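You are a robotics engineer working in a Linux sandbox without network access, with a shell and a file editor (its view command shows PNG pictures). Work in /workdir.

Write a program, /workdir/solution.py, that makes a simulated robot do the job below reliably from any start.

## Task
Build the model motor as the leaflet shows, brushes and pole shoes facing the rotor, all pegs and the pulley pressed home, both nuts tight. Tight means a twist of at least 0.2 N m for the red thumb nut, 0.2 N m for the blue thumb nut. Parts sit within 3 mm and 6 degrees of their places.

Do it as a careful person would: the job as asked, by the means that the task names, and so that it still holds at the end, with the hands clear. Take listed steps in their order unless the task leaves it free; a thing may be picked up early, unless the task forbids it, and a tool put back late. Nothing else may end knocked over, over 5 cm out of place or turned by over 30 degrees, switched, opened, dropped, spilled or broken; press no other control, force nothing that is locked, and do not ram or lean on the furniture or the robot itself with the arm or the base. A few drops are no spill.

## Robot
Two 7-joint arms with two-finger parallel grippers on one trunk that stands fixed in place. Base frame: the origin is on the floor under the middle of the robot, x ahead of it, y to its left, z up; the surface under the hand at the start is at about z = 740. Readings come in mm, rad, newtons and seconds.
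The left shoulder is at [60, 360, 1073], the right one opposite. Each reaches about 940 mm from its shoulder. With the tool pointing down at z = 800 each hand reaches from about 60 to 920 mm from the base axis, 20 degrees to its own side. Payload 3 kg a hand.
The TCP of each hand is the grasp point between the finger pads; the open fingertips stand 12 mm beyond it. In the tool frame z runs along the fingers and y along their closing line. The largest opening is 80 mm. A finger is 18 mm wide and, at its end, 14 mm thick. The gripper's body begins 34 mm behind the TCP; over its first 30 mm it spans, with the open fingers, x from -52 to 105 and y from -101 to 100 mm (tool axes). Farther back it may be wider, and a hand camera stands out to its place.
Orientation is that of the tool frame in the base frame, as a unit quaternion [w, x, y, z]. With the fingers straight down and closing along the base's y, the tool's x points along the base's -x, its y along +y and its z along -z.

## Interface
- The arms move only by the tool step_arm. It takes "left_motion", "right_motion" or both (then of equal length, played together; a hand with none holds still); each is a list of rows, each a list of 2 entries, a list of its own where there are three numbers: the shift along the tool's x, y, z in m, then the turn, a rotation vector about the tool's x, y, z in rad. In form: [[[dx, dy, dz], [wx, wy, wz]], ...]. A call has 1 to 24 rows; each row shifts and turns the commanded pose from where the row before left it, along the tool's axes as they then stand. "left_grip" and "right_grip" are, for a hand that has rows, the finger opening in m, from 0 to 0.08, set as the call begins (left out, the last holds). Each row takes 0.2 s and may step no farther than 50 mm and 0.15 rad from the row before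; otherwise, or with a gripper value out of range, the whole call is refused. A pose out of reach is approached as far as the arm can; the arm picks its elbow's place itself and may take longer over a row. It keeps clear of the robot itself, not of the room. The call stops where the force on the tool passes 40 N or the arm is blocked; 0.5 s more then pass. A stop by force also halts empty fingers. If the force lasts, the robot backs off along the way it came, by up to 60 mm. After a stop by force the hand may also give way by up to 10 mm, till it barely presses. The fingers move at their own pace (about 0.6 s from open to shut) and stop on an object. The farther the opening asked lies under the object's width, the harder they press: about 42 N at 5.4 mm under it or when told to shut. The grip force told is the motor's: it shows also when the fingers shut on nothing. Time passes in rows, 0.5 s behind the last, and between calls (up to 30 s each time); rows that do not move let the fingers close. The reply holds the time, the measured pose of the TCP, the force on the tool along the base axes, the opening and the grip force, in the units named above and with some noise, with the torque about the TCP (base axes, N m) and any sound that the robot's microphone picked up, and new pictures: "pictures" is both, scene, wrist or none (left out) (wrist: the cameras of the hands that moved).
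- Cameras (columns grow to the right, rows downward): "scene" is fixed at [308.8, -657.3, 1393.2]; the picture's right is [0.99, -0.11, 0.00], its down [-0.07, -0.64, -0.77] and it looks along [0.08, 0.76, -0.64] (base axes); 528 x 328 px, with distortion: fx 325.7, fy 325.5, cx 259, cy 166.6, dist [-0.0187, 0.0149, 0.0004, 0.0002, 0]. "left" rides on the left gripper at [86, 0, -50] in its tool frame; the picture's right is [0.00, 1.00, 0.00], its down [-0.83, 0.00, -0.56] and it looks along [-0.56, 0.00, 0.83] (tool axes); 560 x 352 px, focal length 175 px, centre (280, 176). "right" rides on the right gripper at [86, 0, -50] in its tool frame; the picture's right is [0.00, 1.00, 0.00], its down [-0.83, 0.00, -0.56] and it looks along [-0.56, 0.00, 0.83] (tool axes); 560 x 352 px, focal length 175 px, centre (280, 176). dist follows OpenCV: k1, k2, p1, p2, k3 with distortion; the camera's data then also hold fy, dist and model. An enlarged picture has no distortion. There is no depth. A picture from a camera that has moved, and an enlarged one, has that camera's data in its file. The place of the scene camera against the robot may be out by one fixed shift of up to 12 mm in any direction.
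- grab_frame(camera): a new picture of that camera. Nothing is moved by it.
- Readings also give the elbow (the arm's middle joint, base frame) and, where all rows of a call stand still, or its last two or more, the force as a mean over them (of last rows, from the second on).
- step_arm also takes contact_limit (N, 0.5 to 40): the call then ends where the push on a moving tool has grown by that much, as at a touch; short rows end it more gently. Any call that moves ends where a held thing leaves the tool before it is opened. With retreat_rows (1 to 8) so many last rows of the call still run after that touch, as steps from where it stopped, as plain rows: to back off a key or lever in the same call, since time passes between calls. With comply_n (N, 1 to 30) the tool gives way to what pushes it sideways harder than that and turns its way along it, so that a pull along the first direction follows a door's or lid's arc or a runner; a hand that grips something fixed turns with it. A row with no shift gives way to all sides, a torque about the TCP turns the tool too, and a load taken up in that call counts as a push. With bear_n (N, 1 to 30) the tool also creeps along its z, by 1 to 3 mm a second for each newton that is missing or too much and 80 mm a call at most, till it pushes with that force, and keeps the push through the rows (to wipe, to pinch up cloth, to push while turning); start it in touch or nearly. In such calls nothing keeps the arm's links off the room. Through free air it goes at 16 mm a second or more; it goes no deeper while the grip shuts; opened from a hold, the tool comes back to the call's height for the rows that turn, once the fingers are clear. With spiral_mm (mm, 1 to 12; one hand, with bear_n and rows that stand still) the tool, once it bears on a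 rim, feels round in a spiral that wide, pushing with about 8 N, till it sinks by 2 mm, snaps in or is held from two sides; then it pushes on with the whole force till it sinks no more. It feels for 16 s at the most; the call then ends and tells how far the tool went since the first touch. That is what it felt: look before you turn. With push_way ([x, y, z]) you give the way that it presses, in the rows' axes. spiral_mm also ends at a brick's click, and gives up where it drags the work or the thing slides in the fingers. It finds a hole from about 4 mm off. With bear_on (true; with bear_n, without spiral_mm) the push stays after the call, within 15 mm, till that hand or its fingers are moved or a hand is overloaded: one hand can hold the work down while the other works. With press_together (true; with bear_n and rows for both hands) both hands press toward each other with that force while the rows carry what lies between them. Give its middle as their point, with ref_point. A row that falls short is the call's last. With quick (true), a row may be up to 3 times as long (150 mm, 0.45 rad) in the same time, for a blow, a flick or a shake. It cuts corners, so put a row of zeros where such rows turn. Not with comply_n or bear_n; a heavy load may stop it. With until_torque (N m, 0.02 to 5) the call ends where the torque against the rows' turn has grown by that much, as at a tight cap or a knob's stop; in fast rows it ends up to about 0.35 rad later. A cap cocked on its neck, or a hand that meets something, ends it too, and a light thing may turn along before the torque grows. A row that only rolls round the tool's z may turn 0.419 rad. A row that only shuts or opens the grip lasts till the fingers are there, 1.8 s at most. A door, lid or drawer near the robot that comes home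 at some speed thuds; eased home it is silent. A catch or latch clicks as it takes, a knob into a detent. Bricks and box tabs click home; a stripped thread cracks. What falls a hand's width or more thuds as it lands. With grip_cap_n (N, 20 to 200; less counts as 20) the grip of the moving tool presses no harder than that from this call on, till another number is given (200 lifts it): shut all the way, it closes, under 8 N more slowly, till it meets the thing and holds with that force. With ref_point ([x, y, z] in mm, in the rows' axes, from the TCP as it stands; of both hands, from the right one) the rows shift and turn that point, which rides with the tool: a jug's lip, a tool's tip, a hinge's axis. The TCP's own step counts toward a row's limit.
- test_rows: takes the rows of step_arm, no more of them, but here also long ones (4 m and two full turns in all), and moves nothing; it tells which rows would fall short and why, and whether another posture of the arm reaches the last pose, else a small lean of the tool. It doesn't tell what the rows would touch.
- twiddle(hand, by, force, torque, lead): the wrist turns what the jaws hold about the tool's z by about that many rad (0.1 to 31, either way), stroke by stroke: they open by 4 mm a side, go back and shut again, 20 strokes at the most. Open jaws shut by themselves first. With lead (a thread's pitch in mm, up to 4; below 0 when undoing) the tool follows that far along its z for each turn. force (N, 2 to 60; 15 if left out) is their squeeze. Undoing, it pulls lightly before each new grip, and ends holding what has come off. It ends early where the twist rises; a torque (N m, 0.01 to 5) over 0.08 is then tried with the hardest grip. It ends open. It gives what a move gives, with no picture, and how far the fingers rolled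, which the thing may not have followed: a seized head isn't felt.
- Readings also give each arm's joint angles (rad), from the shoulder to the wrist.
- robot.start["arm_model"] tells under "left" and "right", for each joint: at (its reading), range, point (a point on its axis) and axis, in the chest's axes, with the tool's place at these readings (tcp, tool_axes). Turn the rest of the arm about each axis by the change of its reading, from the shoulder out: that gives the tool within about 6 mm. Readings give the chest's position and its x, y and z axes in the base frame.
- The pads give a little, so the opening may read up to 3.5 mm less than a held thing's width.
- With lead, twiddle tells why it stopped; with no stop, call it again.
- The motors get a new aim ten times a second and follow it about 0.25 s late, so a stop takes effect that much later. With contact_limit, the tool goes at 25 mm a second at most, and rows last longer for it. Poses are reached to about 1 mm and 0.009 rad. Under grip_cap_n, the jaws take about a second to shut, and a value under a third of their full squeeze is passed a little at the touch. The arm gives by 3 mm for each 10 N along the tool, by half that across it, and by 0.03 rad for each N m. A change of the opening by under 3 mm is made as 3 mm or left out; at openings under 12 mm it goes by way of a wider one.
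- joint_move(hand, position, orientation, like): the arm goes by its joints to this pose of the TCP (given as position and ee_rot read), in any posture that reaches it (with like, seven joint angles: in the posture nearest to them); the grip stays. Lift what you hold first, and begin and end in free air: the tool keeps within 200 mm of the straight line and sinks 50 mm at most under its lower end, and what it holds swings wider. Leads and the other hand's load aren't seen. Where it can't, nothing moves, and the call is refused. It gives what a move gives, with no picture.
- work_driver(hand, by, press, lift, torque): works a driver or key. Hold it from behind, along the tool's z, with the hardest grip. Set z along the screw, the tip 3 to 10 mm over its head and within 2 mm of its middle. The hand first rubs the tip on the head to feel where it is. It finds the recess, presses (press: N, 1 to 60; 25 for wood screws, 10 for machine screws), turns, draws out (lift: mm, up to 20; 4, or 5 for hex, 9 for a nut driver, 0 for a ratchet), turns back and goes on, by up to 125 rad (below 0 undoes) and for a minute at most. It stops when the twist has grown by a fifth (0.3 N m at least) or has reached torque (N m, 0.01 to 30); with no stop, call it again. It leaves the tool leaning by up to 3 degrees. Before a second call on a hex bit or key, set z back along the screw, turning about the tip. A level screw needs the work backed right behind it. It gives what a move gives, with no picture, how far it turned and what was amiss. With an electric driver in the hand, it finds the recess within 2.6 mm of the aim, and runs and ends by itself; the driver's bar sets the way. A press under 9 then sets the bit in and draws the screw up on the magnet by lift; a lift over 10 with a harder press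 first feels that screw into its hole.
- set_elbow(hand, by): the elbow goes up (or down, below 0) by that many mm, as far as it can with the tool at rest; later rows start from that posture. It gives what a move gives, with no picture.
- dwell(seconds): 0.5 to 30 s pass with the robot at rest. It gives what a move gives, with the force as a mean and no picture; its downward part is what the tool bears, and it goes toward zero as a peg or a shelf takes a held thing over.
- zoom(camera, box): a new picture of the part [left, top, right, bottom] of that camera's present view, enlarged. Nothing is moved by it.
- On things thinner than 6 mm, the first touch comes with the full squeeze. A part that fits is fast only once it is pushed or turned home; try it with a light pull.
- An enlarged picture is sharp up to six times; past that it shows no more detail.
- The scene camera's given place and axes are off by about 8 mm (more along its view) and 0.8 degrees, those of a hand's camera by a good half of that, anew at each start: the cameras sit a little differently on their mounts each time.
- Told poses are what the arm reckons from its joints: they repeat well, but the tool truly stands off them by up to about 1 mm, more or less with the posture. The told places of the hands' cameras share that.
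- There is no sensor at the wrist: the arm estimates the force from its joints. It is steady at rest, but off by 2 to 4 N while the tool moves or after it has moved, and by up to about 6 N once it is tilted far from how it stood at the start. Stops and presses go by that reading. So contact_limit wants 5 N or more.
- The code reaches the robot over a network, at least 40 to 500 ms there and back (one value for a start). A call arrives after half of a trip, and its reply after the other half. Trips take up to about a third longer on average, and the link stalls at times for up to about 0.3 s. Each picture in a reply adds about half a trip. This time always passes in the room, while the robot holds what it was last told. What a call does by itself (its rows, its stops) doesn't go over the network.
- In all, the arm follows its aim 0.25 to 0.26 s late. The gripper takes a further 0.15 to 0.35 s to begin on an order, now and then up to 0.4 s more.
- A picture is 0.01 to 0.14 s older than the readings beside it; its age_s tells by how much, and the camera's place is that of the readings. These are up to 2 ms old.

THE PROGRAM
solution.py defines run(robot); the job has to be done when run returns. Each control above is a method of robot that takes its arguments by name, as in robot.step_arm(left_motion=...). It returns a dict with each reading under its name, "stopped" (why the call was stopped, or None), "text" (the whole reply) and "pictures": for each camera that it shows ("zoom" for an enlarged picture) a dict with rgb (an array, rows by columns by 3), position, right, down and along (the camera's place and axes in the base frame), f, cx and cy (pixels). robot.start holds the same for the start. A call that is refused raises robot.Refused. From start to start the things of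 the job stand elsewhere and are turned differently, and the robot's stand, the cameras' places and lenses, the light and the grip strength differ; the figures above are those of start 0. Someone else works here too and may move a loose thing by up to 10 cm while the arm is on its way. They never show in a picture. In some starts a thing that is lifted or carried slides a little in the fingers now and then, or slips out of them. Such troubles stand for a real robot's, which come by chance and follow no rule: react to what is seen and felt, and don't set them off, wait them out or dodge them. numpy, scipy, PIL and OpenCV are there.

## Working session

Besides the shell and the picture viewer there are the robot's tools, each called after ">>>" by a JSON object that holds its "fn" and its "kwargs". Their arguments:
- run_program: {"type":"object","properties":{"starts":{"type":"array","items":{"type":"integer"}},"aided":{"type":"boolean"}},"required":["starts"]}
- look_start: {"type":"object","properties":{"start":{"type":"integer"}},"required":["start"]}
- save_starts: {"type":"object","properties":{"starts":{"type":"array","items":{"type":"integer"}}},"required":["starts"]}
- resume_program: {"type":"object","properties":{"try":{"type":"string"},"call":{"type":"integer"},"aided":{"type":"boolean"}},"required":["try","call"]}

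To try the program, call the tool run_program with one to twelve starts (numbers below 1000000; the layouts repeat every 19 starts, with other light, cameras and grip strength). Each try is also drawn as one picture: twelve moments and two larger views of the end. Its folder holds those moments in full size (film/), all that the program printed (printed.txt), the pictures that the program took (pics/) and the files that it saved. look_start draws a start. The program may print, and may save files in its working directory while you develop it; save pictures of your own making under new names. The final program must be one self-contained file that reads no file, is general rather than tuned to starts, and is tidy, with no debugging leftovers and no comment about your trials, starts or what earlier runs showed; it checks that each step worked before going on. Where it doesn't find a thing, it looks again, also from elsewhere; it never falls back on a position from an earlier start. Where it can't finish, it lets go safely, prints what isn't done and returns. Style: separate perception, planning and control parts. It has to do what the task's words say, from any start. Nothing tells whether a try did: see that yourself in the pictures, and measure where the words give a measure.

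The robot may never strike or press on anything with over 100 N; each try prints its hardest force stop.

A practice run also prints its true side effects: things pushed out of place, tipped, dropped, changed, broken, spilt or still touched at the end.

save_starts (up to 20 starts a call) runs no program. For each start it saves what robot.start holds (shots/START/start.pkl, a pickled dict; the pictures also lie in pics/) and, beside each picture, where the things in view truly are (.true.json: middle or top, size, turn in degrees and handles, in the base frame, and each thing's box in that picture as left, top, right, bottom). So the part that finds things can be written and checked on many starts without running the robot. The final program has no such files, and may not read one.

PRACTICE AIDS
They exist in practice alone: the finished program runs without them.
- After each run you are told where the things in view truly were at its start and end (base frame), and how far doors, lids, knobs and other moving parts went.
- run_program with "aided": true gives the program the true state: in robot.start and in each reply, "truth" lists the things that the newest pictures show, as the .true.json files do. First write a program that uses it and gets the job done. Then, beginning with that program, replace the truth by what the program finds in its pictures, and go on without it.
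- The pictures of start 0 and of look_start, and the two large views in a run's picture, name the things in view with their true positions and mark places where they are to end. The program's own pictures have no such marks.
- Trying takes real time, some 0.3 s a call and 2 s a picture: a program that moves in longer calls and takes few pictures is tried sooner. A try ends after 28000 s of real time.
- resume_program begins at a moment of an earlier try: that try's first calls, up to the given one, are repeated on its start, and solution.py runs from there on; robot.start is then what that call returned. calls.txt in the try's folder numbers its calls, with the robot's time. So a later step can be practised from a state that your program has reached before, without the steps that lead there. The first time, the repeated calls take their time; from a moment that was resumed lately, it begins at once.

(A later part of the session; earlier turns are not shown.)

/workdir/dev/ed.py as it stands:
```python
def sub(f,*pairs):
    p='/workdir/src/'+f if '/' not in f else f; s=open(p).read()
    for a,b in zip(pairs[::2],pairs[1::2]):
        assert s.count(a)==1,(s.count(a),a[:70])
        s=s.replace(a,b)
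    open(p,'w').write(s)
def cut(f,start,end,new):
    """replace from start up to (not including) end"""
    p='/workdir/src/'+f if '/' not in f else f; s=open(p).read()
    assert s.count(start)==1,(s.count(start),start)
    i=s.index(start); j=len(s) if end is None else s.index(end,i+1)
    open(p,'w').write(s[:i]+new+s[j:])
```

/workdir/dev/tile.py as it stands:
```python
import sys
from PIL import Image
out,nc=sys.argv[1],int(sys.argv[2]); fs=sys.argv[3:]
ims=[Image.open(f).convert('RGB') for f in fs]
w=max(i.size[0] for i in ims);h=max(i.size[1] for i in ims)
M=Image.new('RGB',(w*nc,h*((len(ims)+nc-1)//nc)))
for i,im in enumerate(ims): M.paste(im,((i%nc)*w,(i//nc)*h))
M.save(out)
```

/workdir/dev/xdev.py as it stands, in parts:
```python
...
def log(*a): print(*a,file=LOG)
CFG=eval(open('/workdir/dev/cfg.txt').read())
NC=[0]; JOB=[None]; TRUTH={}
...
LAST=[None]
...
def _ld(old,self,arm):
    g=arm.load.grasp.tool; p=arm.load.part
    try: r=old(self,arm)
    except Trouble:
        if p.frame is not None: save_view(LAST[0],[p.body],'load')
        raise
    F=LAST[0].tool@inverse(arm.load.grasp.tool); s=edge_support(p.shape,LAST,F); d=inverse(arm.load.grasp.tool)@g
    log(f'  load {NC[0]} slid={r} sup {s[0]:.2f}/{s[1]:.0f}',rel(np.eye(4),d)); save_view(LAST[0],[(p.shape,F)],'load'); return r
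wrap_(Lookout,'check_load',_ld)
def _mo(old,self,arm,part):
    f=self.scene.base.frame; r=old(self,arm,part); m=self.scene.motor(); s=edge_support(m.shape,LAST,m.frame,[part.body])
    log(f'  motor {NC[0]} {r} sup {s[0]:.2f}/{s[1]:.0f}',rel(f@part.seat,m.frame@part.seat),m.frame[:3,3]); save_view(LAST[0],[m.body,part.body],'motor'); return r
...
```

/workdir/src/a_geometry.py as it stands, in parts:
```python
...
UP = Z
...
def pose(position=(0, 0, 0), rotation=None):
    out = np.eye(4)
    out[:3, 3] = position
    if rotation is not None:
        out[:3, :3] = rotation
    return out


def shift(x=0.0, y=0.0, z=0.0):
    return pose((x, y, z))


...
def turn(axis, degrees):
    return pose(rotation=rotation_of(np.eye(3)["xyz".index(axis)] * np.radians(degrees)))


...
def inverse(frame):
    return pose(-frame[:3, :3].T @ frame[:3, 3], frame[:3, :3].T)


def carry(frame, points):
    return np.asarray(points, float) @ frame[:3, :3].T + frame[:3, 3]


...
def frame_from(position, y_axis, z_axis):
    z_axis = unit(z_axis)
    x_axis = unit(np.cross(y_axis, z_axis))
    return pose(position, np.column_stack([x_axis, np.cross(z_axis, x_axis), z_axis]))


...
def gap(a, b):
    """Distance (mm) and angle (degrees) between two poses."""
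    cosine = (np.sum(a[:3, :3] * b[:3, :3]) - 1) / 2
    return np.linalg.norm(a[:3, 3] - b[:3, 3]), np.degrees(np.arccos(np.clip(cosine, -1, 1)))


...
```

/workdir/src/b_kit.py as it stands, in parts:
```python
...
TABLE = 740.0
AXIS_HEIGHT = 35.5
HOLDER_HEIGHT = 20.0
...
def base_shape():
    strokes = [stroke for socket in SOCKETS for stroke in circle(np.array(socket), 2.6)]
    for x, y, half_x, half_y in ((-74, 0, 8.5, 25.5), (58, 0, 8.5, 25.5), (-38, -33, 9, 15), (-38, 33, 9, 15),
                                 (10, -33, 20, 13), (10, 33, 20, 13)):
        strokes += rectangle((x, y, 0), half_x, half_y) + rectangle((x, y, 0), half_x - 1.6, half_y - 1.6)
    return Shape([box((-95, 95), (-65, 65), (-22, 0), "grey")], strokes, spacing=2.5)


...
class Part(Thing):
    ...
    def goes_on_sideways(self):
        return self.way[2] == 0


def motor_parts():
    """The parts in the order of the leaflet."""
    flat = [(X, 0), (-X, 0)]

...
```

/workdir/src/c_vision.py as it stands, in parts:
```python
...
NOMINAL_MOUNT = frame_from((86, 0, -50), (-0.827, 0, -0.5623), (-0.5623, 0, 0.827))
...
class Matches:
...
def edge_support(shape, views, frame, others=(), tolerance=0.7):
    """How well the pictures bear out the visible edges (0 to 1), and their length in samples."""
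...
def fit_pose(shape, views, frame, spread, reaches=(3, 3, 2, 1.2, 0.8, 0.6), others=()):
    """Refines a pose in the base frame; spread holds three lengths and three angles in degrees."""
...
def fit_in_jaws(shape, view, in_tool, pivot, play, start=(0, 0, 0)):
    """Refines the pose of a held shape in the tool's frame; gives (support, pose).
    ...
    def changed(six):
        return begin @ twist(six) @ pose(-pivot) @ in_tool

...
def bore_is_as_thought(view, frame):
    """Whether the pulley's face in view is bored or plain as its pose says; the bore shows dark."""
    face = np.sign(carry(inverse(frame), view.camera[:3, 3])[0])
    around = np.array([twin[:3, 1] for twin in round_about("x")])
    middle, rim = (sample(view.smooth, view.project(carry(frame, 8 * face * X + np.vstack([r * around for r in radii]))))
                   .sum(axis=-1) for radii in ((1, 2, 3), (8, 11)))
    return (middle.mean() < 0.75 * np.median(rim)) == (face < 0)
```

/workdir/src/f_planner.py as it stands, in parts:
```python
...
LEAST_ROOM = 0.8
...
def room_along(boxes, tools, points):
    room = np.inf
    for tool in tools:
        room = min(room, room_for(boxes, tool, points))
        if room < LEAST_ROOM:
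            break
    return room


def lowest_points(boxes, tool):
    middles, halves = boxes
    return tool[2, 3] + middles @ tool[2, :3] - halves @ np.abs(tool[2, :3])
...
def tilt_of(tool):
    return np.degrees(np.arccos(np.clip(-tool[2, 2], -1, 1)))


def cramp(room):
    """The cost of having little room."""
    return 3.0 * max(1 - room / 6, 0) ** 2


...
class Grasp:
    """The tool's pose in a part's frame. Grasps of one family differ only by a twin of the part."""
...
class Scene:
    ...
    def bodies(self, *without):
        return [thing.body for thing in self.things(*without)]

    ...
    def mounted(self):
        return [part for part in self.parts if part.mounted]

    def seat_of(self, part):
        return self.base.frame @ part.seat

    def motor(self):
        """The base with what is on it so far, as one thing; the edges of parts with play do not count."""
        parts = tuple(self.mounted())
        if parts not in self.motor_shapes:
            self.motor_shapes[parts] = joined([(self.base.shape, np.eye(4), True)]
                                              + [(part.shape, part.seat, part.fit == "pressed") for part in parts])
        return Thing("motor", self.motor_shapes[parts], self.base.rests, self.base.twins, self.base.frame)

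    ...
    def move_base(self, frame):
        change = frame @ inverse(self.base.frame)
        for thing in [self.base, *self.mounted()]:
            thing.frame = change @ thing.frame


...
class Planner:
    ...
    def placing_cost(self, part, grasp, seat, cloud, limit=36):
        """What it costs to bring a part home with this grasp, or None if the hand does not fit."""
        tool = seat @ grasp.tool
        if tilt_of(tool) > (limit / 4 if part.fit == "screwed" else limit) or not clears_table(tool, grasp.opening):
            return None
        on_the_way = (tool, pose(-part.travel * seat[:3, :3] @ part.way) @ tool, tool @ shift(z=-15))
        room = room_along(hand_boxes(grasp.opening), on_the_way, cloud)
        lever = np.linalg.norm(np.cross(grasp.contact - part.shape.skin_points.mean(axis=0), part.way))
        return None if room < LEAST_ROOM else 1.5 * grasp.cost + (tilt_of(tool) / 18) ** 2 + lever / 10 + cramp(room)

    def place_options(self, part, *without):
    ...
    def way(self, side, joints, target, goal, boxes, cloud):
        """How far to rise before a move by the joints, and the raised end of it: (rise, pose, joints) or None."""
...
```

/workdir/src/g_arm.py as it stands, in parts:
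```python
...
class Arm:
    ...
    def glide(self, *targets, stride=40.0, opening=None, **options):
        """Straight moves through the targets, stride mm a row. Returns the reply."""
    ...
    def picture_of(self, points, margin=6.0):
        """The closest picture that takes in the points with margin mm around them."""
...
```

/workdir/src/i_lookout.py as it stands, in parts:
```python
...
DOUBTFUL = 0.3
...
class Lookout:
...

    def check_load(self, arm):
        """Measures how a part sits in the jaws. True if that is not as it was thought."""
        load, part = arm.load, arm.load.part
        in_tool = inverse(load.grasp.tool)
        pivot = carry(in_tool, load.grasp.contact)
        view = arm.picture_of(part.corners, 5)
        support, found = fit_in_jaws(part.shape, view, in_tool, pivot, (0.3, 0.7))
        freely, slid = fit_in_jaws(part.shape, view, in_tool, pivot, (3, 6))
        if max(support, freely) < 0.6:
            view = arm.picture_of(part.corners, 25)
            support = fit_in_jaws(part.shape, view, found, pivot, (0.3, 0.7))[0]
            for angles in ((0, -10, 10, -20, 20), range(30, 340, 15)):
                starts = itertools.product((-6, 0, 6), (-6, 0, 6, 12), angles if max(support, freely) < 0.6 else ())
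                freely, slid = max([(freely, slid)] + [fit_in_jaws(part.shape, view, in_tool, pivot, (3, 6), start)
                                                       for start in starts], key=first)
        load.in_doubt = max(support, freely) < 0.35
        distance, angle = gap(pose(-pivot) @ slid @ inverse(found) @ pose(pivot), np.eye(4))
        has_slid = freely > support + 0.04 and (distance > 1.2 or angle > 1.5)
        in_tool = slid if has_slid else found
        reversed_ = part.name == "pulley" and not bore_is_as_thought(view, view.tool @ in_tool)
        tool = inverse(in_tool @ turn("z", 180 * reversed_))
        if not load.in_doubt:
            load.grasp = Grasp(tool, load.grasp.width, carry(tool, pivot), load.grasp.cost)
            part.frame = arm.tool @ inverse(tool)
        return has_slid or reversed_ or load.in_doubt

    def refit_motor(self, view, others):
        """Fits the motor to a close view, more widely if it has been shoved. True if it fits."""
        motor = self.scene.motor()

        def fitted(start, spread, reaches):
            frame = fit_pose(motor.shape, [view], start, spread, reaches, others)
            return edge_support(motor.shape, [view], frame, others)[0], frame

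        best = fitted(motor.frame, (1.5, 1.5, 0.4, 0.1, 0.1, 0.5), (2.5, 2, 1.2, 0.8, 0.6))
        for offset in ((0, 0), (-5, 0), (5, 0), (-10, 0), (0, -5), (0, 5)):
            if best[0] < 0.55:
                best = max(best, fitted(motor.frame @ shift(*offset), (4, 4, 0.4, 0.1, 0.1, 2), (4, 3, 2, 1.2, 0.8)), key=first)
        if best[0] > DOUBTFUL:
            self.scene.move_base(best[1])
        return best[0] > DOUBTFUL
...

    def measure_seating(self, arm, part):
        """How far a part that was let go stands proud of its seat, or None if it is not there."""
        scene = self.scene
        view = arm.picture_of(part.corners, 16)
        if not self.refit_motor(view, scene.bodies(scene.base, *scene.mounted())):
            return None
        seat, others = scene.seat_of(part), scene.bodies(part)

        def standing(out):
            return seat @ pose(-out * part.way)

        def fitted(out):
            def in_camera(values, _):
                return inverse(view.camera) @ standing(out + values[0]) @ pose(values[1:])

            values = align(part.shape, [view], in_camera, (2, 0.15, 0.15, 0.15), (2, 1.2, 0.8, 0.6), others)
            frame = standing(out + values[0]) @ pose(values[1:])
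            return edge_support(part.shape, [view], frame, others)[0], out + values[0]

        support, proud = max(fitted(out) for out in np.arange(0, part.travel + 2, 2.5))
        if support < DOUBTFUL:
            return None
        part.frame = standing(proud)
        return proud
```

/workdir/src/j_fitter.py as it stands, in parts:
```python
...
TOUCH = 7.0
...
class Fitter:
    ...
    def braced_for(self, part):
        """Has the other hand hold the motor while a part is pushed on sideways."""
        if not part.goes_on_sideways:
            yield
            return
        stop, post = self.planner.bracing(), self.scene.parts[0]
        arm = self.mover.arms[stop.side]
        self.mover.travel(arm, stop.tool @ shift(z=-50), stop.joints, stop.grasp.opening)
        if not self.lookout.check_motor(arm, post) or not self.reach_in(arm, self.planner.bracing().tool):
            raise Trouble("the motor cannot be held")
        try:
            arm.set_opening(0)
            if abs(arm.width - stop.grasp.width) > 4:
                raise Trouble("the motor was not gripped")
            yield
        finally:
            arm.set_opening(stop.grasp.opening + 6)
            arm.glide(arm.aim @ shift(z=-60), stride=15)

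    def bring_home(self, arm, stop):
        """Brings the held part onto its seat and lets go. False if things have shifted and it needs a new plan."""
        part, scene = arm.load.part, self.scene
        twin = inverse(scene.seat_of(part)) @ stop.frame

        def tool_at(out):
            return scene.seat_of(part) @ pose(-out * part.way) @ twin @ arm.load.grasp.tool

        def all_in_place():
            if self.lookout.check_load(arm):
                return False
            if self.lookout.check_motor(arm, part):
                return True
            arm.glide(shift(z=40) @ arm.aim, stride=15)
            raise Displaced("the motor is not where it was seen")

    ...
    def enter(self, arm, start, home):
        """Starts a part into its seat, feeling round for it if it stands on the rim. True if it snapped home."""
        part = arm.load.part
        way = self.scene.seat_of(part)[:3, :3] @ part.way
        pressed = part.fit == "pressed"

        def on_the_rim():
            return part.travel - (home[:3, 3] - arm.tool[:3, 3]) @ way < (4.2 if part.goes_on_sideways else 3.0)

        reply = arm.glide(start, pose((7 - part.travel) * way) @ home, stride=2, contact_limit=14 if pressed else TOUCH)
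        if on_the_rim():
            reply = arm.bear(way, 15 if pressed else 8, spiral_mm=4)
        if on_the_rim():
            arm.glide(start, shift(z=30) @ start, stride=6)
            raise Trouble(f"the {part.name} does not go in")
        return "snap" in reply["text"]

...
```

View /workdir/tmp/a.png

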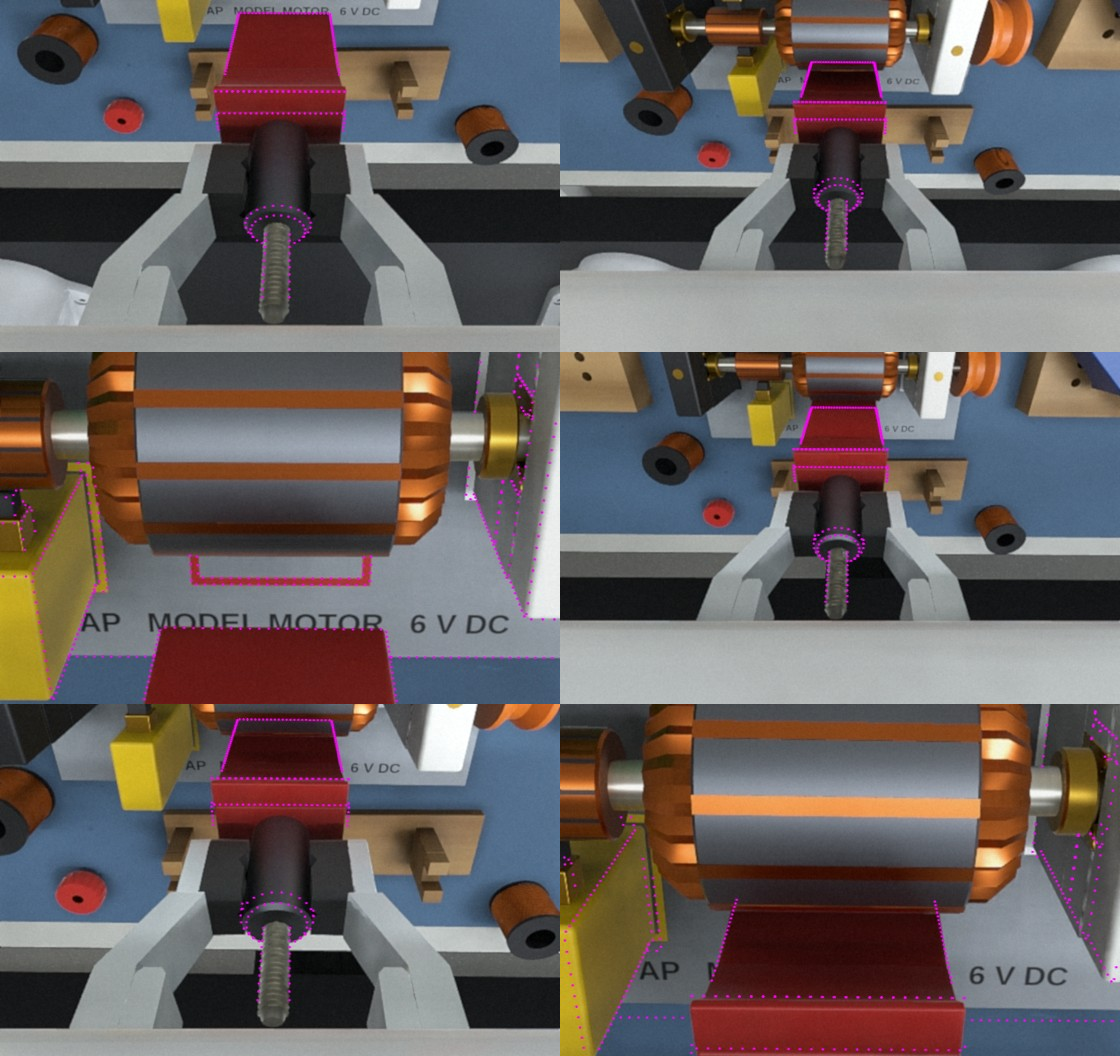

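```bash
cd /workdir; sed -n '1,/def bore_is/p' src/c_vision.py; cat dev/off.py | head -40
```

```text
# ======================================================================================
# Perception: pictures, and fitting shapes to them
# ======================================================================================

NOMINAL_MOUNT = frame_from((86, 0, -50), (-0.827, 0, -0.5623), (-0.5623, 0, 0.827))


def sample(image, pixels):
    """Bilinear look-up of an image at an array of (column, row)."""
    grid = pixels.astype(np.float32).reshape(len(pixels), -1, 2)
    values = cv2.remap(image, grid, None, cv2.INTER_LINEAR, borderMode=cv2.BORDER_REPLICATE)
    return values.reshape(pixels.shape[:-1] + image.shape[2:])


class View:
    """One undistorted picture of a hand camera, with what may stand in its way."""

    def __init__(self, picture, tool, mount, hiders=()):
        self.rgb = picture["rgb"]
        self.focal = picture["f"]
        self.centre = np.array([picture["cx"], picture["cy"]]) - 0.5
        self.size = np.array(self.rgb.shape[1::-1])
        self.tool = tool
        self.camera = tool @ mount
        self.hiders = list(hiders)
        self.smooth = cv2.GaussianBlur(self.rgb.astype(np.float32), (0, 0), 1.0)
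        self.slopes = [cv2.Sobel(self.smooth, -1, *order, scale=1 / 8) for order in ((1, 0), (0, 1))]
        self.grain = max(float(np.median(np.linalg.norm(self.slopes[0], axis=2))), 0.35)

    def pixels(self, in_camera):
        return in_camera[..., :2] / np.maximum(in_camera[..., 2:], 1.0) * self.focal + self.centre

    def project(self, points):
        return self.pixels(carry(inverse(self.camera), points))

    def rays(self, pixels):
        flat = (np.asarray(pixels, float) - self.centre) / self.focal
        return np.concatenate([flat, np.ones_like(flat[..., :1])], axis=-1) @ self.camera[:3, :3].T

    def on_level(self, pixels, height):
        rays, eye = self.rays(pixels), self.camera[:3, 3]
        return eye + rays * (height - eye[2]) / np.minimum(rays[..., 2:], -1e-3)

    def contains(self, pixels, margin=2):
        return np.all((pixels >= margin) & (pixels <= self.size - 1 - margin), axis=-1)

    def shows(self, points, others=()):
        """Which points are in the picture and not behind a known thing."""
        free = self.contains(self.project(points))
        eye = self.camera[:3, 3]
        for shape, frame in [*self.hiders, *others]:
            towards, to_middle = unit(points - eye), carry(frame, shape.middle) - eye
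            near = free & (np.linalg.norm(np.cross(towards, to_middle), axis=1) < shape.radius)
            if near.any():
                back = inverse(frame)
                free[near] = ~shape.blocks(carry(back, points[near]), carry(back, eye))
        return free

    def strength(self, contrast):
        """0 to 1: how surely a colour slope is an edge and not grain or shading."""
        return contrast ** 2 / (contrast ** 2 + (1.5 + 3 * self.grain) ** 2)


@dataclass
class Matches:
    """Points of a shape's edges, and the lines in a picture on which they were found."""
    points: np.ndarray
    normals: np.ndarray
    targets: np.ndarray
    strengths: np.ndarray
    weights: np.ndarray
    scales: np.ndarray
    groups: np.ndarray

    def misfit(self, view, in_camera):
        """Distance of each point from its line, in mm at the thing."""
        return (np.sum(view.pixels(carry(in_camera, self.points)) * self.normals, axis=1) - self.targets) * self.scales


def match_edges(shape, view, in_camera, reach, others=()):
    """Looks across each visible edge, up to reach mm to either side, for the likeliest slope."""
    index = shape.edges_seen_from(inverse(in_camera)[:3, 3])
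    index = index[view.shows(carry(view.camera @ in_camera, shape.edge_points[index]), others)]
    if len(index) < 5:
        return None
    points = shape.edge_points[index]
    seen = carry(in_camera, points)
    pixels, scales = view.pixels(seen), seen[:, 2] / view.focal
    along = view.pixels(carry(in_camera, points + 0.1 * shape.edge_tangents[index])) - pixels
    weights = shape.edge_weights[index] * np.minimum(np.linalg.norm(along, axis=1) * scales / 0.1, 1.0)
    along = unit(along)
    normals = along[:, ::-1] * (1, -1)
    span = max(reach / np.median(scales), 2.0)
    offsets = np.arange(-np.ceil(span) - 1, np.ceil(span) + 2)
    grid = pixels[:, None] + offsets[:, None] * normals[:, None]
    gx, gy = (sum(sample(slope, grid + k * along[:, None]) for k in (-1.5, 0, 1.5)) / 3 for slope in view.slopes)
    across = np.linalg.norm(gx * normals[:, :1, None] + gy * normals[:, 1:, None], axis=2)
    askew = np.linalg.norm(gx * along[:, :1, None] + gy * along[:, 1:, None], axis=2)
    before, middle, after = across[:, :-2], across[:, 1:-1], across[:, 2:]
    strengths = view.strength(np.maximum(across - askew, 0)[:, 1:-1]) * ((middle >= before) & (middle > after))
    best = np.argmax(strengths * middle ** 0.3 * np.exp(-(offsets[1:-1] / span) ** 2), axis=1)
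    rows = np.arange(len(best))
    a, b, c = before[rows, best], middle[rows, best], after[rows, best]
    found = offsets[1:-1][best] + np.clip((a - c) / np.minimum(2 * (a - 2 * b + c), -1e-6), -0.5, 0.5)
    return Matches(points, normals, np.sum(pixels * normals, axis=1) + found, strengths[rows, best], weights, scales,
                   shape.edge_groups[index])


def align(shape, views, in_camera, spread, reaches, others=()):
    """Finds the parameters for which in_camera(parameters, view) lays the shape on its edges.

    The parameters start at zero and are held to about +- spread; reaches narrows the search round by round.
    """
    spread = np.asarray(spread, float)
    values = np.zeros(len(spread))
    nudges = np.diag(spread * 1e-3)
    for reach in reaches:
        found = [(view, match_edges(shape, view, in_camera(values, view), reach, others)) for view in views]
        found = [(view, matches) for view, matches in found if matches is not None]
        if not found:
            break
        trust = np.concatenate([matches.strengths * matches.weights for _, matches in found])
        noise = np.concatenate([np.maximum(0.35 * reach, 0.7 * matches.scales) for _, matches in found])

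        def misfits(parameters):
            return np.concatenate([matches.misfit(view, in_camera(parameters, view)) for view, matches in found])

        errors = misfits(values)
        jacobian = np.column_stack([(misfits(values + nudge) - errors) * 1e3 for nudge in nudges])
        step = np.zeros(len(spread))
        for _ in range(4):
            weights = trust / (1 + ((errors + jacobian @ step) / noise) ** 2) ** 2 / (2 * noise) ** 2
            normal = jacobian.T @ (weights[:, None] * jacobian) + np.eye(len(spread))
            step = -np.linalg.solve(normal, jacobian.T @ (weights * errors) + values / spread)
        values = values + step * spread
    return values


def strict_mean(values, weights, groups):
    """A mean in which a small group that fails counts for more than its size."""
    sizes = np.bincount(groups, weights)
    means = np.bincount(groups, weights * values) / np.maximum(sizes, 1e-9)
    return np.exp(np.sqrt(sizes) @ np.log(means + 0.1) / max(np.sqrt(sizes).sum(), 1e-9)) - 0.1


def edge_support(shape, views, frame, others=(), tolerance=0.7):
    """How well the pictures bear out the visible edges (0 to 1), and their length in samples."""
    borne, weights, groups = [np.zeros(1)], [np.full(1, 1e-3)], [np.zeros(1, int)]
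    for view in views:
        in_camera = inverse(view.camera) @ frame
        matches = match_edges(shape, view, in_camera, 1.2 * tolerance, others)
        if matches is not None:
            close = np.exp(-(matches.misfit(view, in_camera) / np.maximum(tolerance, 1.5 * matches.scales)) ** 2)
            borne.append(matches.strengths * close)
            weights.append(matches.weights)
            groups.append(2 * matches.groups + (np.abs(matches.normals[:, 0]) > 0.707))
    weights = np.concatenate(weights)
    return strict_mean(np.concatenate(borne), weights, np.concatenate(groups)), weights.sum()


def about_middle(shape, frame, six):
    """The pose moved by a shift and a turn about the shape's middle, both along the outer axes."""
    middle = carry(frame, shape.middle)
    return pose(middle + six[:3], rotation_of(six[3:])) @ pose(-middle) @ frame


def fit_pose(shape, views, frame, spread, reaches=(3, 3, 2, 1.2, 0.8, 0.6), others=()):
    """Refines a pose in the base frame; spread holds three lengths and three angles in degrees."""
    def in_camera(six, view):
        return inverse(view.camera) @ about_middle(shape, frame, six)

    spread = np.r_[spread[:3], np.radians(spread[3:])]
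    return about_middle(shape, frame, align(shape, views, in_camera, spread, reaches, others))


def fit_in_jaws(shape, view, in_tool, pivot, play, start=(0, 0, 0)):
    """Refines the pose of a held shape in the tool's frame; gives (support, pose).

    The pads leave it free only to slide between them and to swivel about the pivot, by about
    play (mm, degrees). start is such a change to begin from: (along x, along z, degrees).
    """
    begin = pose(pivot) @ shift(start[0], 0, start[1]) @ turn("y", start[2])

    def changed(six):
        return begin @ twist(six) @ pose(-pivot) @ in_tool

    to_camera = inverse(view.camera) @ view.tool
    spread = [play[0], 0.3, play[0], *np.radians([0.3, play[1], 0.3])]
    reaches = (3, 2, 1.2, 0.8, 0.6) if play[0] > 1 else (1.5, 1, 0.8, 0.6)
    found = changed(align(shape, [view], lambda six, _: to_camera @ changed(six), spread, reaches))
    return edge_support(shape, [view], view.tool @ found)[0], found


def bore_is_as_thought(view, frame):
from common import *
S=load('z');globals().update(S)
def desc(st): return st and f"{st.side[0]} w{st.grasp.width} tcp{np.round(st.grasp.tool[:3,3],0)} tilt{tilt_of(st.tool):.0f} str{st.cost:.1f}"
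def world(path):
    st=pickle.load(open(f'/workdir/runs/{path}.pkl','rb')); s0=st['start']
    chest=pose(s0['chest position'],np.array(s0['chest axes']).T)
    K={h:Kinematics(s0['arm_model'][h],chest) for h in('left','right')}
    sc=Scene()
    for t,f in zip([sc.base,*sc.holders,*sc.parts],st['frames']): t.frame=f
    for p,m in zip(sc.parts,st['mounted']): p.mounted=m
    sc.fixtures=[Thing(n,S[n.replace(' ','_')+'_shape'](),[],[],f) for n,f in st['fix']]
    return sc,Planner(sc,K)
def plan(sc,out='/workdir/tmp/a.png',box=None,k=1.2,extra=()):
    b=sc.base.middle; x0,x1,y0,y1=box or (230,900,b[1]-450,b[1]+450)
    im=np.full((int((x1-x0)*k),int((y1-y0)*k),3),255,np.uint8)
    C=dict(red=(220,0,0),orange=(255,140,0),yellow=(220,200,0),green=(0,150,0),blue=(0,60,255),black=(0,0,0),white=(230,230,230),metal=(140,150,160),grey=(180,180,190),iron=(90,90,90),brass=(200,160,40),copper=(170,80,30),wood=(220,190,140),hand=(255,0,255))
    sol=[(carry(F,s.corners),s.colour) for sh,F in sc.bodies() for s in sh.solids]
    px=lambda P:cv2.convexHull(np.int32(np.c_[(y1-P[:,1])*k,(x1-P[:,0])*k]))
    for P,c in sorted(sol,key=lambda e:e[0][:,2].max() if e[0][:,2].max()<950 else 0): cv2.fillPoly(im,[px(P)],C[c]); cv2.polylines(im,[px(P)],True,(60,60,60))
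    for sh,F in extra:
        for s in sh.solids: cv2.polylines(im,[px(carry(F,s.corners))],True,(255,0,255))
    Image.fromarray(im).save(out)
```

```bash
cd /workdir/dev; grep -n "def blocks" -A14 ../src/a_geometry.py | head -50; cat > /tmp/e.py <<'E'
import sys; sys.path.insert(0,'/workdir/dev')
from ed import *
sub('c_vision.py','def fit_in_jaws(shape, view, in_tool, pivot, play, start=(0, 0, 0)):','def fit_in_jaws(shape, view, others, in_tool, pivot, play, start=(0, 0, 0)):',
 'changed(six), spread, reaches))\n    return edge_support(shape, [view], view.tool @ found)[0], found','changed(six), spread, reaches, others))\n    return edge_support(shape, [view], view.tool @ found, others)[0], found')
cut('i_lookout.py','    def check_load(','    def measure_seating','''    def check_load(self, arm):
        """Measures how a part sits in the jaws. True if that is not as it was thought."""
        load, part = arm.load, arm.load.part
        in_tool = inverse(load.grasp.tool)
        pivot = carry(in_tool, load.grasp.contact)
        others = self.scene.bodies(part)

        def fitted(play, start=(0, 0, 0)):
            return fit_in_jaws(part.shape, view, others, in_tool, pivot, play, start)

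        view = arm.picture_of(part.corners, 5)
        (support, found), (freely, slid) = fitted((0.3, 0.7)), fitted((3, 6))
        if max(support, freely) < 0.5:
            view = arm.picture_of(part.corners, 25)
            (support, found), (freely, slid) = fitted((0.3, 0.7)), fitted((3, 6))
            for angles in ((0, -10, 10, -20, 20), range(30, 340, 15)):
                starts = itertools.product((-6, 0, 6), (-6, 0, 6, 12), angles if max(support, freely) < 0.5 else ())
                freely, slid = max([(freely, slid)] + [fitted((3, 6), start) for start in starts], key=first)
        load.in_doubt = max(support, freely) < 0.33
        distance, angle = gap(pose(-pivot) @ slid @ inverse(found) @ pose(pivot), np.eye(4))
        has_slid = freely > 1.15 * support + 0.02 and (distance > 1.2 or angle > 1.5)
        in_tool = slid if has_slid else found
        reversed_ = part.name == "pulley" and not bore_is_as_thought(view, view.tool @ in_tool)
        tool = inverse(in_tool @ turn("z", 180 * reversed_))
        if not load.in_doubt:
            load.grasp = Grasp(tool, load.grasp.width, carry(tool, pivot), load.grasp.cost)
            part.frame = arm.tool @ inverse(tool)
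        return has_slid or reversed_ or load.in_doubt

    def refit_motor(self, views):
        """Fits the motor to close views; more widely, and to the last alone, if it has been shoved. True if it fits."""
        scene = self.scene
        motor, others = scene.motor(), scene.bodies(scene.base, *scene.mounted())

        def fitted(some, start, spread, reaches):
            frame = fit_pose(motor.shape, some, start, spread, reaches, others)
            return edge_support(motor.shape, views[-1:], frame, others)[0], frame

        support, frame = fitted(views, motor.frame, (1.5, 1.5, 0.4, 0.1, 0.1, 0.5), (2.5, 2, 1.2, 0.8, 0.6))
        if support < 0.5:
            shoved = max((fitted(views[-1:], motor.frame @ shift(*offset), (4, 4, 0.4, 0.1, 0.1, 2), (4, 3, 2, 1.2, 0.8))
                          for offset in ((0, 0), (-5, 0), (5, 0), (-10, 0), (0, -5), (0, 5))), key=first)
            support, frame = shoved if shoved[0] > support + 0.1 else (support, frame)
        if support > DOUBTFUL:
            scene.move_base(frame)
        return support > DOUBTFUL

    def check_motor(self, arm, part, views):
        """Adds a picture of a part's seat to the views and refits the motor. True if it is about where it was thought."""
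        seat = carry(self.scene.seat_of(part), part.shape.corners)
        views.append(arm.picture_of(seat[seat[:, 2] < seat[:, 2].min() + 35], 40))
        return self.refit_motor(views)

''')
sub('i_lookout.py','''        if not self.refit_motor(view, scene.bodies(scene.base, *scene.mounted())):''','''        if not self.refit_motor([view]):''')
sub('j_fitter.py','self.lookout.check_motor(arm, post)','self.lookout.check_motor(arm, post, [])',
 'self.lookout.check_motor(arm, part):','self.lookout.check_motor(arm, part, views):',
 '''        part, scene = arm.load.part, self.scene
        twin''','''        part, scene, views = arm.load.part, self.scene, []
        twin''',
 '''        if on_the_rim():
            arm.glide(start, shift(z=30) @ start, stride=6)
            raise''','''        if on_the_rim() and not arm.glide(start, stride=2, contact_limit=TOUCH + 2)["stopped"]:
            arm.glide(shift(z=30) @ start, stride=6)
            raise''')
sub('f_planner.py','''        lever = np.linalg.norm(np.cross(grasp.contact - part.shape.skin_points.mean(axis=0), part.way))
        return None if room < LEAST_ROOM else 1.5 * grasp.cost + (tilt_of(tool) / 18) ** 2 + lever / 10 + cramp(room)
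''','''        if room < LEAST_ROOM:
            return None
        lever = np.linalg.norm(np.cross(grasp.contact - part.shape.skin_points.mean(axis=0), part.way))
        eye = carry(inverse(self.scene.base.frame) @ tool, NOMINAL_MOUNT[:3, 3])
        unseen = part.seat[2, 3] == 0 and eye[1] * np.sign(part.seat[1, 3]) < 0
        return 1.5 * grasp.cost + (tilt_of(tool) / 18) ** 2 + lever / 10 + cramp(room) + 2 * unseen
''')
sub('/workdir/dev/xdev.py','def _mo(old,self,arm,part):','def _mo(old,self,arm,part,views):','r=old(self,arm,part); m=self.scene.motor(); s=edge_support(m.shape,LAST,m.frame,[part.body])','r=old(self,arm,part,views); m=self.scene.motor(); s=edge_support(m.shape,LAST,m.frame,[part.body])',
 's=edge_support(p.shape,LAST,F);','s=edge_support(p.shape,LAST,F,self.scene.bodies(p));')
E
python3 /tmp/e.py; cd ..; echo "dict(attempts=1,keep=1,resume='021_start0/ck8')" > dev/cfg.txt; python3 dev/build.py z xdev.py
```

```text
122:    def blocks(self, points, eye):
123-        """Whether the solid lies between each point and the eye."""
124-        start = points @ self.planes[:, :3].T + self.planes[:, 3] + 0.15
125-        slope = (eye - points) @ self.planes[:, :3].T
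126-        cross = -start / np.where(np.abs(slope) < 1e-9, 1e-9, slope)
127-        enter = np.where(slope < 0, cross, 0.0).max(axis=1)
128-        leave = np.where(slope >= 0, cross, 1.0).min(axis=1)
129-        return np.maximum(enter, 0.0) < np.minimum(leave, 1.0)
130-
131-
132-def box(xs, ys, zs, colour, outline=True):
133-    return Solid(list(itertools.product(xs, ys, zs)), colour, outline)
134-
135-
136-def lathe(profile, colour, at=np.eye(4), sides=24):
--
220:    def blocks(self, points, eye):
221-        return np.any([solid.blocks(points, eye) for solid in self.solids], axis=0)
222-
223-    def edges_seen_from(self, eye):
224-        """Indices of the creases and contours that show from a point in the shape's frame."""
225-        front = np.einsum("nkd,nd->nk", self.edge_faces, eye - self.edge_points) > 0
226-        index = np.flatnonzero(np.where(self.edge_sharp, front.any(axis=1), front[:, 0] != front[:, 1]))
227-        return index[~self.blocks(self.edge_points[index], eye)]
228-
229-    def skin_seen_from(self, eye):
230-        facing = np.sum(self.skin_normals * unit(eye - self.skin_points), axis=1)
231-        index = np.flatnonzero(facing > 0.25)
232-        return index[~self.blocks(self.skin_points[index], eye)]
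233-
234-
2658 lines
```

>>> {"fn": "resume_program", "kwargs": {"try": "021_start0", "call": 513}}

```text
start 0: the program ran to its end; ended at 977 s after 101 calls; force stops 0; side effects: none; picture: runs/022_start0/film.png
truly, at the start (base frame, mm): motor rotor middle [383.0, 22.0, 770.0], turned -179.0 degrees; field coil middle [411.0, 184.0, 753.0], turned -107.0 degrees; field coil middle [334.0, -107.0, 753.0], turned 161.0 degrees; steel bridge middle [667.0, 113.0, 745.0], turned -175.0 degrees; black bearing post middle [372.0, 328.0, 747.0], turned 15.0 degrees; white bearing post middle [344.0, -222.0, 747.0], turned 105.0 degrees; black bearing cap middle [308.0, 90.0, 747.0], turned 36.0 degrees; white bearing cap middle [416.0, -135.0, 747.0], turned -151.0 degrees; orange pulley middle [450.0, -249.0, 762.0], turned -173.0 degrees; yellow brush holder middle [475.0, 409.0, 747.0], turned 35.0 degrees; green brush holder middle [302.0, -34.0, 747.0], turned -156.0 degrees; red pole shoe middle [639.0, -42.0, 755.0], turned 118.0 degrees; blue pole shoe middle [600.0, 28.0, 753.0], turned 161.0 degrees; red thumb nut middle [347.0, 161.0, 747.0], turned -115.0 degrees; blue thumb nut middle [467.0, -314.0, 747.0], turned -96.0 degrees; motor parts holder middle [525.0, -155.0, 750.0], turned -90.0 degrees
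truly, at the end (base frame, mm): motor rotor middle [500.0, 52.0, 798.0], turned -180.0 degrees; field coil middle [411.0, 184.0, 753.0], turned -107.0 degrees; field coil middle [334.0, -107.0, 753.0], turned 161.0 degrees; steel bridge middle [681.0, 202.0, 745.0], turned -176.0 degrees; black bearing post middle [500.0, 125.0, 776.0], turned 90.0 degrees; white bearing post middle [501.0, -7.0, 775.0], turned 90.0 degrees; black bearing cap middle [500.0, 125.0, 806.0], turned -90.0 degrees; white bearing cap middle [501.0, -7.0, 806.0], turned 90.0 degrees; orange pulley middle [501.0, -31.0, 798.0], turned 179.0 degrees; yellow brush holder middle [567.0, 358.0, 747.0], turned 33.0 degrees; green brush holder middle [528.0, 89.0, 779.0], turned -90.0 degrees; red pole shoe middle [471.0, 40.0, 807.0], turned -90.0 degrees; blue pole shoe middle [530.0, 40.0, 807.0], turned -90.0 degrees; red thumb nut middle [347.0, 161.0, 747.0], turned -115.0 degrees; blue thumb nut middle [467.0, -314.0, 747.0], turned -96.0 degrees; yellow patch lead middle [426.0, 654.0, 742.0]
613 the blue pole shoe is not on its seat
```

```bash
cd /workdir; W=200 dev/lg 022_start0 '== 8' | grep -E "==|seat|picking|placing|handover|laying|!!|REFUSED|heard|row|bear|slid=|motor"; cd runs/022_start0; python3 ../../dev/tile.py /workdir/tmp/a.png 2 *seat.jpg
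```

```text
== 8 red pole shoe call 514
  picking red pole shoe 4s r w36 tcp[ 0.  4. 34.] tilt0 str0.0 at[630. -47. 754.]
  load 527 slid=False sup 0.84/141 [-0.2 -0.  -0.2][-0.  0. -0.]
  placing red pole shoe 0s None
  handover red pole shoe 0s ['r w36 tcp[ 0.  4. 33.] tilt45 str0.0 at[ 500. -135.  859.]', 'l w15.8 tcp[ 0.  0. 76.] tilt45 str0.0 at[ 500. -103.  886.]']
  load 532 slid=False sup 0.81/140 [-0.3  0.  -0.1][-0.   0.6  0. ]
  load 545 slid=False sup 0.67/151 [0.1 0.3 0.2][ 0.  -0.   0.1]
  placing red pole shoe 0s l w15.8 tcp[ 0.  1. 74.] tilt1 str0.0 at[468.  41. 836.]
  load 551 slid=False sup 0.69/151 [-0.1  0.   0. ][0.  0.4 0.1]
  motor 552 True sup 0.52/641 [ 0.4  0.1 -0.3][0. 0. 0.] [500.35  50.67 762.11]
  load 555 slid=False sup 0.71/149 [ 0.  -0.3  0.1][ 0.  -0.2  0. ]
  motor 556 True sup 0.52/563 [-0.1  0.1 -0.1][ 0.  -0.  -0.1] [500.51  50.8  762.07]
 559 880.2 step l  [469.   39.7 836.5] F [-4.6  5.6 23.1] w 16.0  heard: snap
  seat 564 proud=-0.08 sup 0.49 base [-0.1  0.1 -0.2][0.  0.  0.1] felt [0.6 0.3 0.4]
== 9 blue pole shoe call 564
  picking blue pole shoe 2s r w36 tcp[ 0. -4. 34.] tilt8 str0.3 at[ 509. -135.  779.]
  load 579 slid=False sup 0.74/172 [-0.2 -0.  -0.5][-0.1 -0.2  0. ]
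  placing blue pole shoe 0s None
  handover blue pole shoe 0s ['r w36 tcp[-0. -3. 34.] tilt45 str0.0 at[ 500. -134.  859.]', 'l w15.8 tcp[ 0.  0. 76.] tilt45 str0.0 at[ 500. -103.  886.]']
  load 583 slid=False sup 0.71/172 [ 0.  -0.1 -0.2][0.  0.4 0.1]
  load 596 slid=False sup 0.73/149 [-0.1  0.2  0. ][-0.  -0.3  0.1]
  placing blue pole shoe 0s l w15.8 tcp[ 0.  0. 74.] tilt2 str0.0 at[534.  41. 836.]
  load 601 slid=False sup 0.72/149 [-0.1  0.   0. ][0.  0.3 0.1]
  motor 602 True sup 0.43/644 [-0.   0.5 -0.5][ 0. -0. -0.] [499.63  51.03 761.4 ]
  load 605 slid=False sup 0.72/148 [ 0.  -0.1  0. ][-0.  0.  0.]
  motor 606 True sup 0.24/577 [-0.1 -0.3 -1.2][ 0.  -0.1 -0.1] [498.28  51.32 760.28]
 608 965.4 step l  [533.8  40.6 837. ] F [-3.2  4.7 18. ] w 16.0  heard: snap
  seat 613 proud=None sup 0.54 base [0. 0. 0.][-0.  0. -0.] felt [-0.   0.6  2.2]
!! the blue pole shoe is not on its seat
== end 614 13.491775376
```

View /workdir/tmp/a.png

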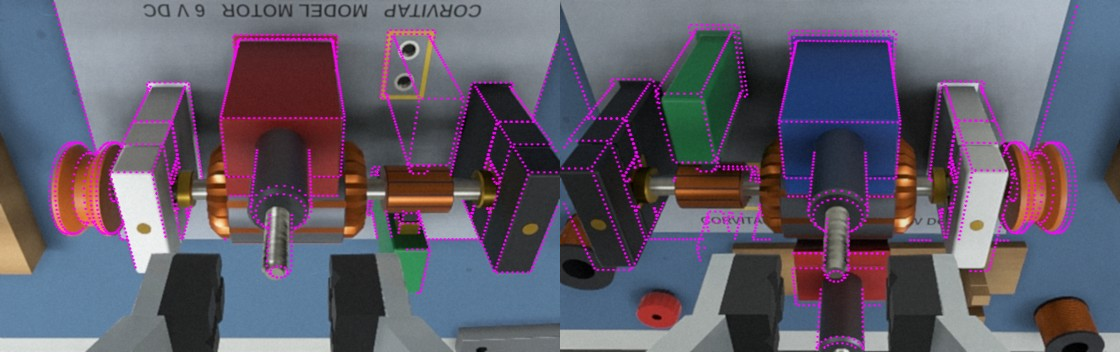

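```bash
cd /workdir/dev; cat > /tmp/e.py <<'E'
import sys; sys.path.insert(0,'/workdir/dev')
from ed import *
sub('i_lookout.py','''        def fitted(some, start, spread, reaches):
            frame = fit_pose(motor.shape, some, start, spread, reaches, others)''','''        def fitted(some, start, spread, reaches):
            level = frame_from((*start[:2, 3], TABLE + BASE_HEIGHT), start[:3, 1] * (1, 1, 0), UP)
            frame = fit_pose(motor.shape, some, level, spread, reaches, others)''')
sub('b_kit.py','AXIS_HEIGHT = 35.5','BASE_HEIGHT = 22.0\nAXIS_HEIGHT = 35.5','(-65, 65), (-22, 0), "grey")','(-65, 65), (-BASE_HEIGHT, 0), "grey")')
sub('f_planner.py','''[(part.shape, part.seat, part.fit == "pressed") for part in parts])''','''[(part.shape, part.seat, part.sits_firmly) for part in parts])''')
sub('b_kit.py','''        return self.way[2] == 0
''','''        return self.way[2] == 0

    @property
    def sits_firmly(self):
        return self.fit == "pressed" and not self.goes_on_sideways
''')
E
python3 /tmp/e.py; cd ..; grep -n "def frame_from" -A8 src/a_geometry.py; echo "dict(attempts=2,keep=1)" > dev/cfg.txt; python3 dev/build.py z xdev.py
```

```text
70:def frame_from(position, y_axis, z_axis):
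71-    z_axis = unit(z_axis)
72-    x_axis = unit(np.cross(y_axis, z_axis))
73-    return pose(position, np.column_stack([x_axis, np.cross(z_axis, x_axis), z_axis]))
74-
75-
76-def upright(axis):
77-    """A turn that makes the axis point up."""
78-    return inverse(frame_from((0, 0, 0), Y if abs(axis[1]) < 0.9 else X, axis))
2664 lines
```

>>> {"fn": "run_program", "kwargs": {"starts": [0]}}

```text
start 0: the program ran to its end; ended at 755 s after 432 calls; force stops 1, the hardest at 40 N; side effects: mo yellow brush is still touched; picture: runs/023_start0/film.png
truly, at the start (base frame, mm): motor rotor middle [383.0, 22.0, 770.0], turned -179.0 degrees; field coil middle [411.0, 184.0, 753.0], turned -107.0 degrees; field coil middle [334.0, -107.0, 753.0], turned 161.0 degrees; steel bridge middle [667.0, 113.0, 745.0], turned -175.0 degrees; black bearing post middle [372.0, 328.0, 747.0], turned 15.0 degrees; white bearing post middle [344.0, -222.0, 747.0], turned 105.0 degrees; black bearing cap middle [308.0, 90.0, 747.0], turned 36.0 degrees; white bearing cap middle [416.0, -135.0, 747.0], turned -151.0 degrees; orange pulley middle [450.0, -249.0, 762.0], turned -173.0 degrees; yellow brush holder middle [475.0, 409.0, 747.0], turned 35.0 degrees; green brush holder middle [302.0, -34.0, 747.0], turned -156.0 degrees; red pole shoe middle [639.0, -42.0, 755.0], turned 118.0 degrees; blue pole shoe middle [600.0, 28.0, 753.0], turned 161.0 degrees; red thumb nut middle [347.0, 161.0, 747.0], turned -115.0 degrees; blue thumb nut middle [467.0, -314.0, 747.0], turned -96.0 degrees; motor parts holder middle [525.0, -155.0, 750.0], turned -90.0 degrees
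truly, at the end (base frame, mm): motor rotor middle [500.0, 52.0, 798.0], turned -180.0 degrees; field coil middle [411.0, 184.0, 753.0], turned -107.0 degrees; field coil middle [334.0, -107.0, 753.0], turned 161.0 degrees; steel bridge middle [639.0, 128.0, 745.0], turned -176.0 degrees; black bearing post middle [499.0, 125.0, 776.0], turned 90.0 degrees; white bearing post middle [500.0, -8.0, 776.0], turned 90.0 degrees; black bearing cap middle [500.0, 125.0, 806.0], turned -90.0 degrees; white bearing cap middle [500.0, -8.0, 806.0], turned 90.0 degrees; orange pulley middle [501.0, -30.0, 798.0], turned 179.0 degrees; yellow brush holder middle [445.0, -364.0, 877.0], turned 96.0 degrees; green brush holder middle [302.0, -34.0, 747.0], turned -156.0 degrees; red pole shoe middle [639.0, -42.0, 755.0], turned 118.0 degrees; blue pole shoe middle [500.0, -143.0, 773.0], turned -45.0 degrees; red thumb nut middle [347.0, 161.0, 747.0], turned -115.0 degrees; blue thumb nut middle [467.0, -314.0, 747.0], turned -96.0 degrees; pocket meter middle [485.0, -490.0, 748.0], turned -85.0 degrees
truly, parts that move: teal kit box inner wall turns from 90 (shut) to 0 (open) degrees: 0 at the start, 0 to 0 on the way, 0 at the end
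125 no hand can take the bridge
125 no hand can take the bridge
125 no hand can take the bridge
429 the right arm refused a move: it found no way there; nothing moved
431 the right arm refused a move: it found no way there; nothing moved
```

```bash
cd /workdir; W=200 dev/lg 023_start0 'dragging' '== 0';  W=200 dev/lg 023_start0 '== 6' | tail -14
```

```text
  dragging bridge 1s ('l w56 tcp[ 0. -1. 22.] tilt0 str0.0 at[668. 112. 762.]', '[-30.3  17.5   0. ][-0.  0.  0.]')
 113 189.8 join l  [667.9 112.  846.7] F [ 0.   0.1 -1.2] w 24.2 
 114 191.4 step l left_grip=0.056 [667.9 111.8 846.7] F [ 0.   0.  -1.2] w 56.2 
  look 116 True sup 0.91/253 [ 0.3  0.2 -0.6][ 0.1  0.4 -0.1]
 117 194.6 step l  [668.5 112.7 802.2] F [-0.3 -0.1 -0.2] w 56.2 
  look 119 True sup 0.89/251 [-0.   0.1  0.2][-0.   0.2  0. ]
 120 200.0 step l contact_limi=7.0 [668.8 111.4 762.6] F [-0.6  0.5  0. ] w 56.2 row 13: TOUCH
 121 201.2 step l bear_n=10 push_way=[-0.008, -0.002, 1.0] [668.5 111.4 762.4] F [-4.1  2.7 10.5] w 56.2 
 122 203.3 step l bear_n=10 [639.7 127.1 762.6] F [ 3.1 -1.3  8.5] w 56.2 
 123 205.0 step l  [638.  128.6 807.1] F [-0.9  1.8 -2.3] w 56.2 
  look 125 True sup 0.89/251 [ 2.  -1.6 -0. ][-0.  -0.  -0.3]
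  dragging bridge 10s None
!! no hand can take the bridge
  dragging bridge 10s None
!! no hand can take the bridge
  dragging bridge 10s None
!! no hand can take the bridge
 423 740.4 step l left_grip=0.034 [ 501.3 -107.1  906.3] F [-2.5 -0.5 -1.7] w 33.9 
 424 742.4 step l  [500.3 -59.2 942.9] F [-2.3 -2.2 -1.6] w 33.9 
  load 426 slid=False sup 0.59/91 [ 0.1  0.  -0. ][-0.  -0.1  0. ]
  placing yellow brush holder 0s r w13.5 tcp[ 0. -4. 36.] tilt15 str0.0 at[463.  88. 799.]
 427 747.7 join l  [ 449.6  640.1 1009.9] F [-1.   0.4 -1.6] w 33.9 
 428 750.6 step r  [ 500.6 -135.3 1163.3] F [0.4 0.9 1. ] w 14.0 
429 joint_move REFUSED it found no way there; nothing moved
!! the right arm refused a move: it found no way there; nothing moved
  placing yellow brush holder 0s r w13.5 tcp[ 0. -4. 36.] tilt15 str0.0 at[463.  88. 799.]
 430 752.7 step r  [ 501.6 -134.9 1272.5] F [-0.9  1.2 -0.1] w 14.0 
431 joint_move REFUSED it found no way there; nothing moved
!! the right arm refused a move: it found no way there; nothing moved
 432 755.2 join r  [ 449.7 -380.6  889.9] F [1.9 1.5 1.2] w 14.0 
== end 432 100.255281653
```

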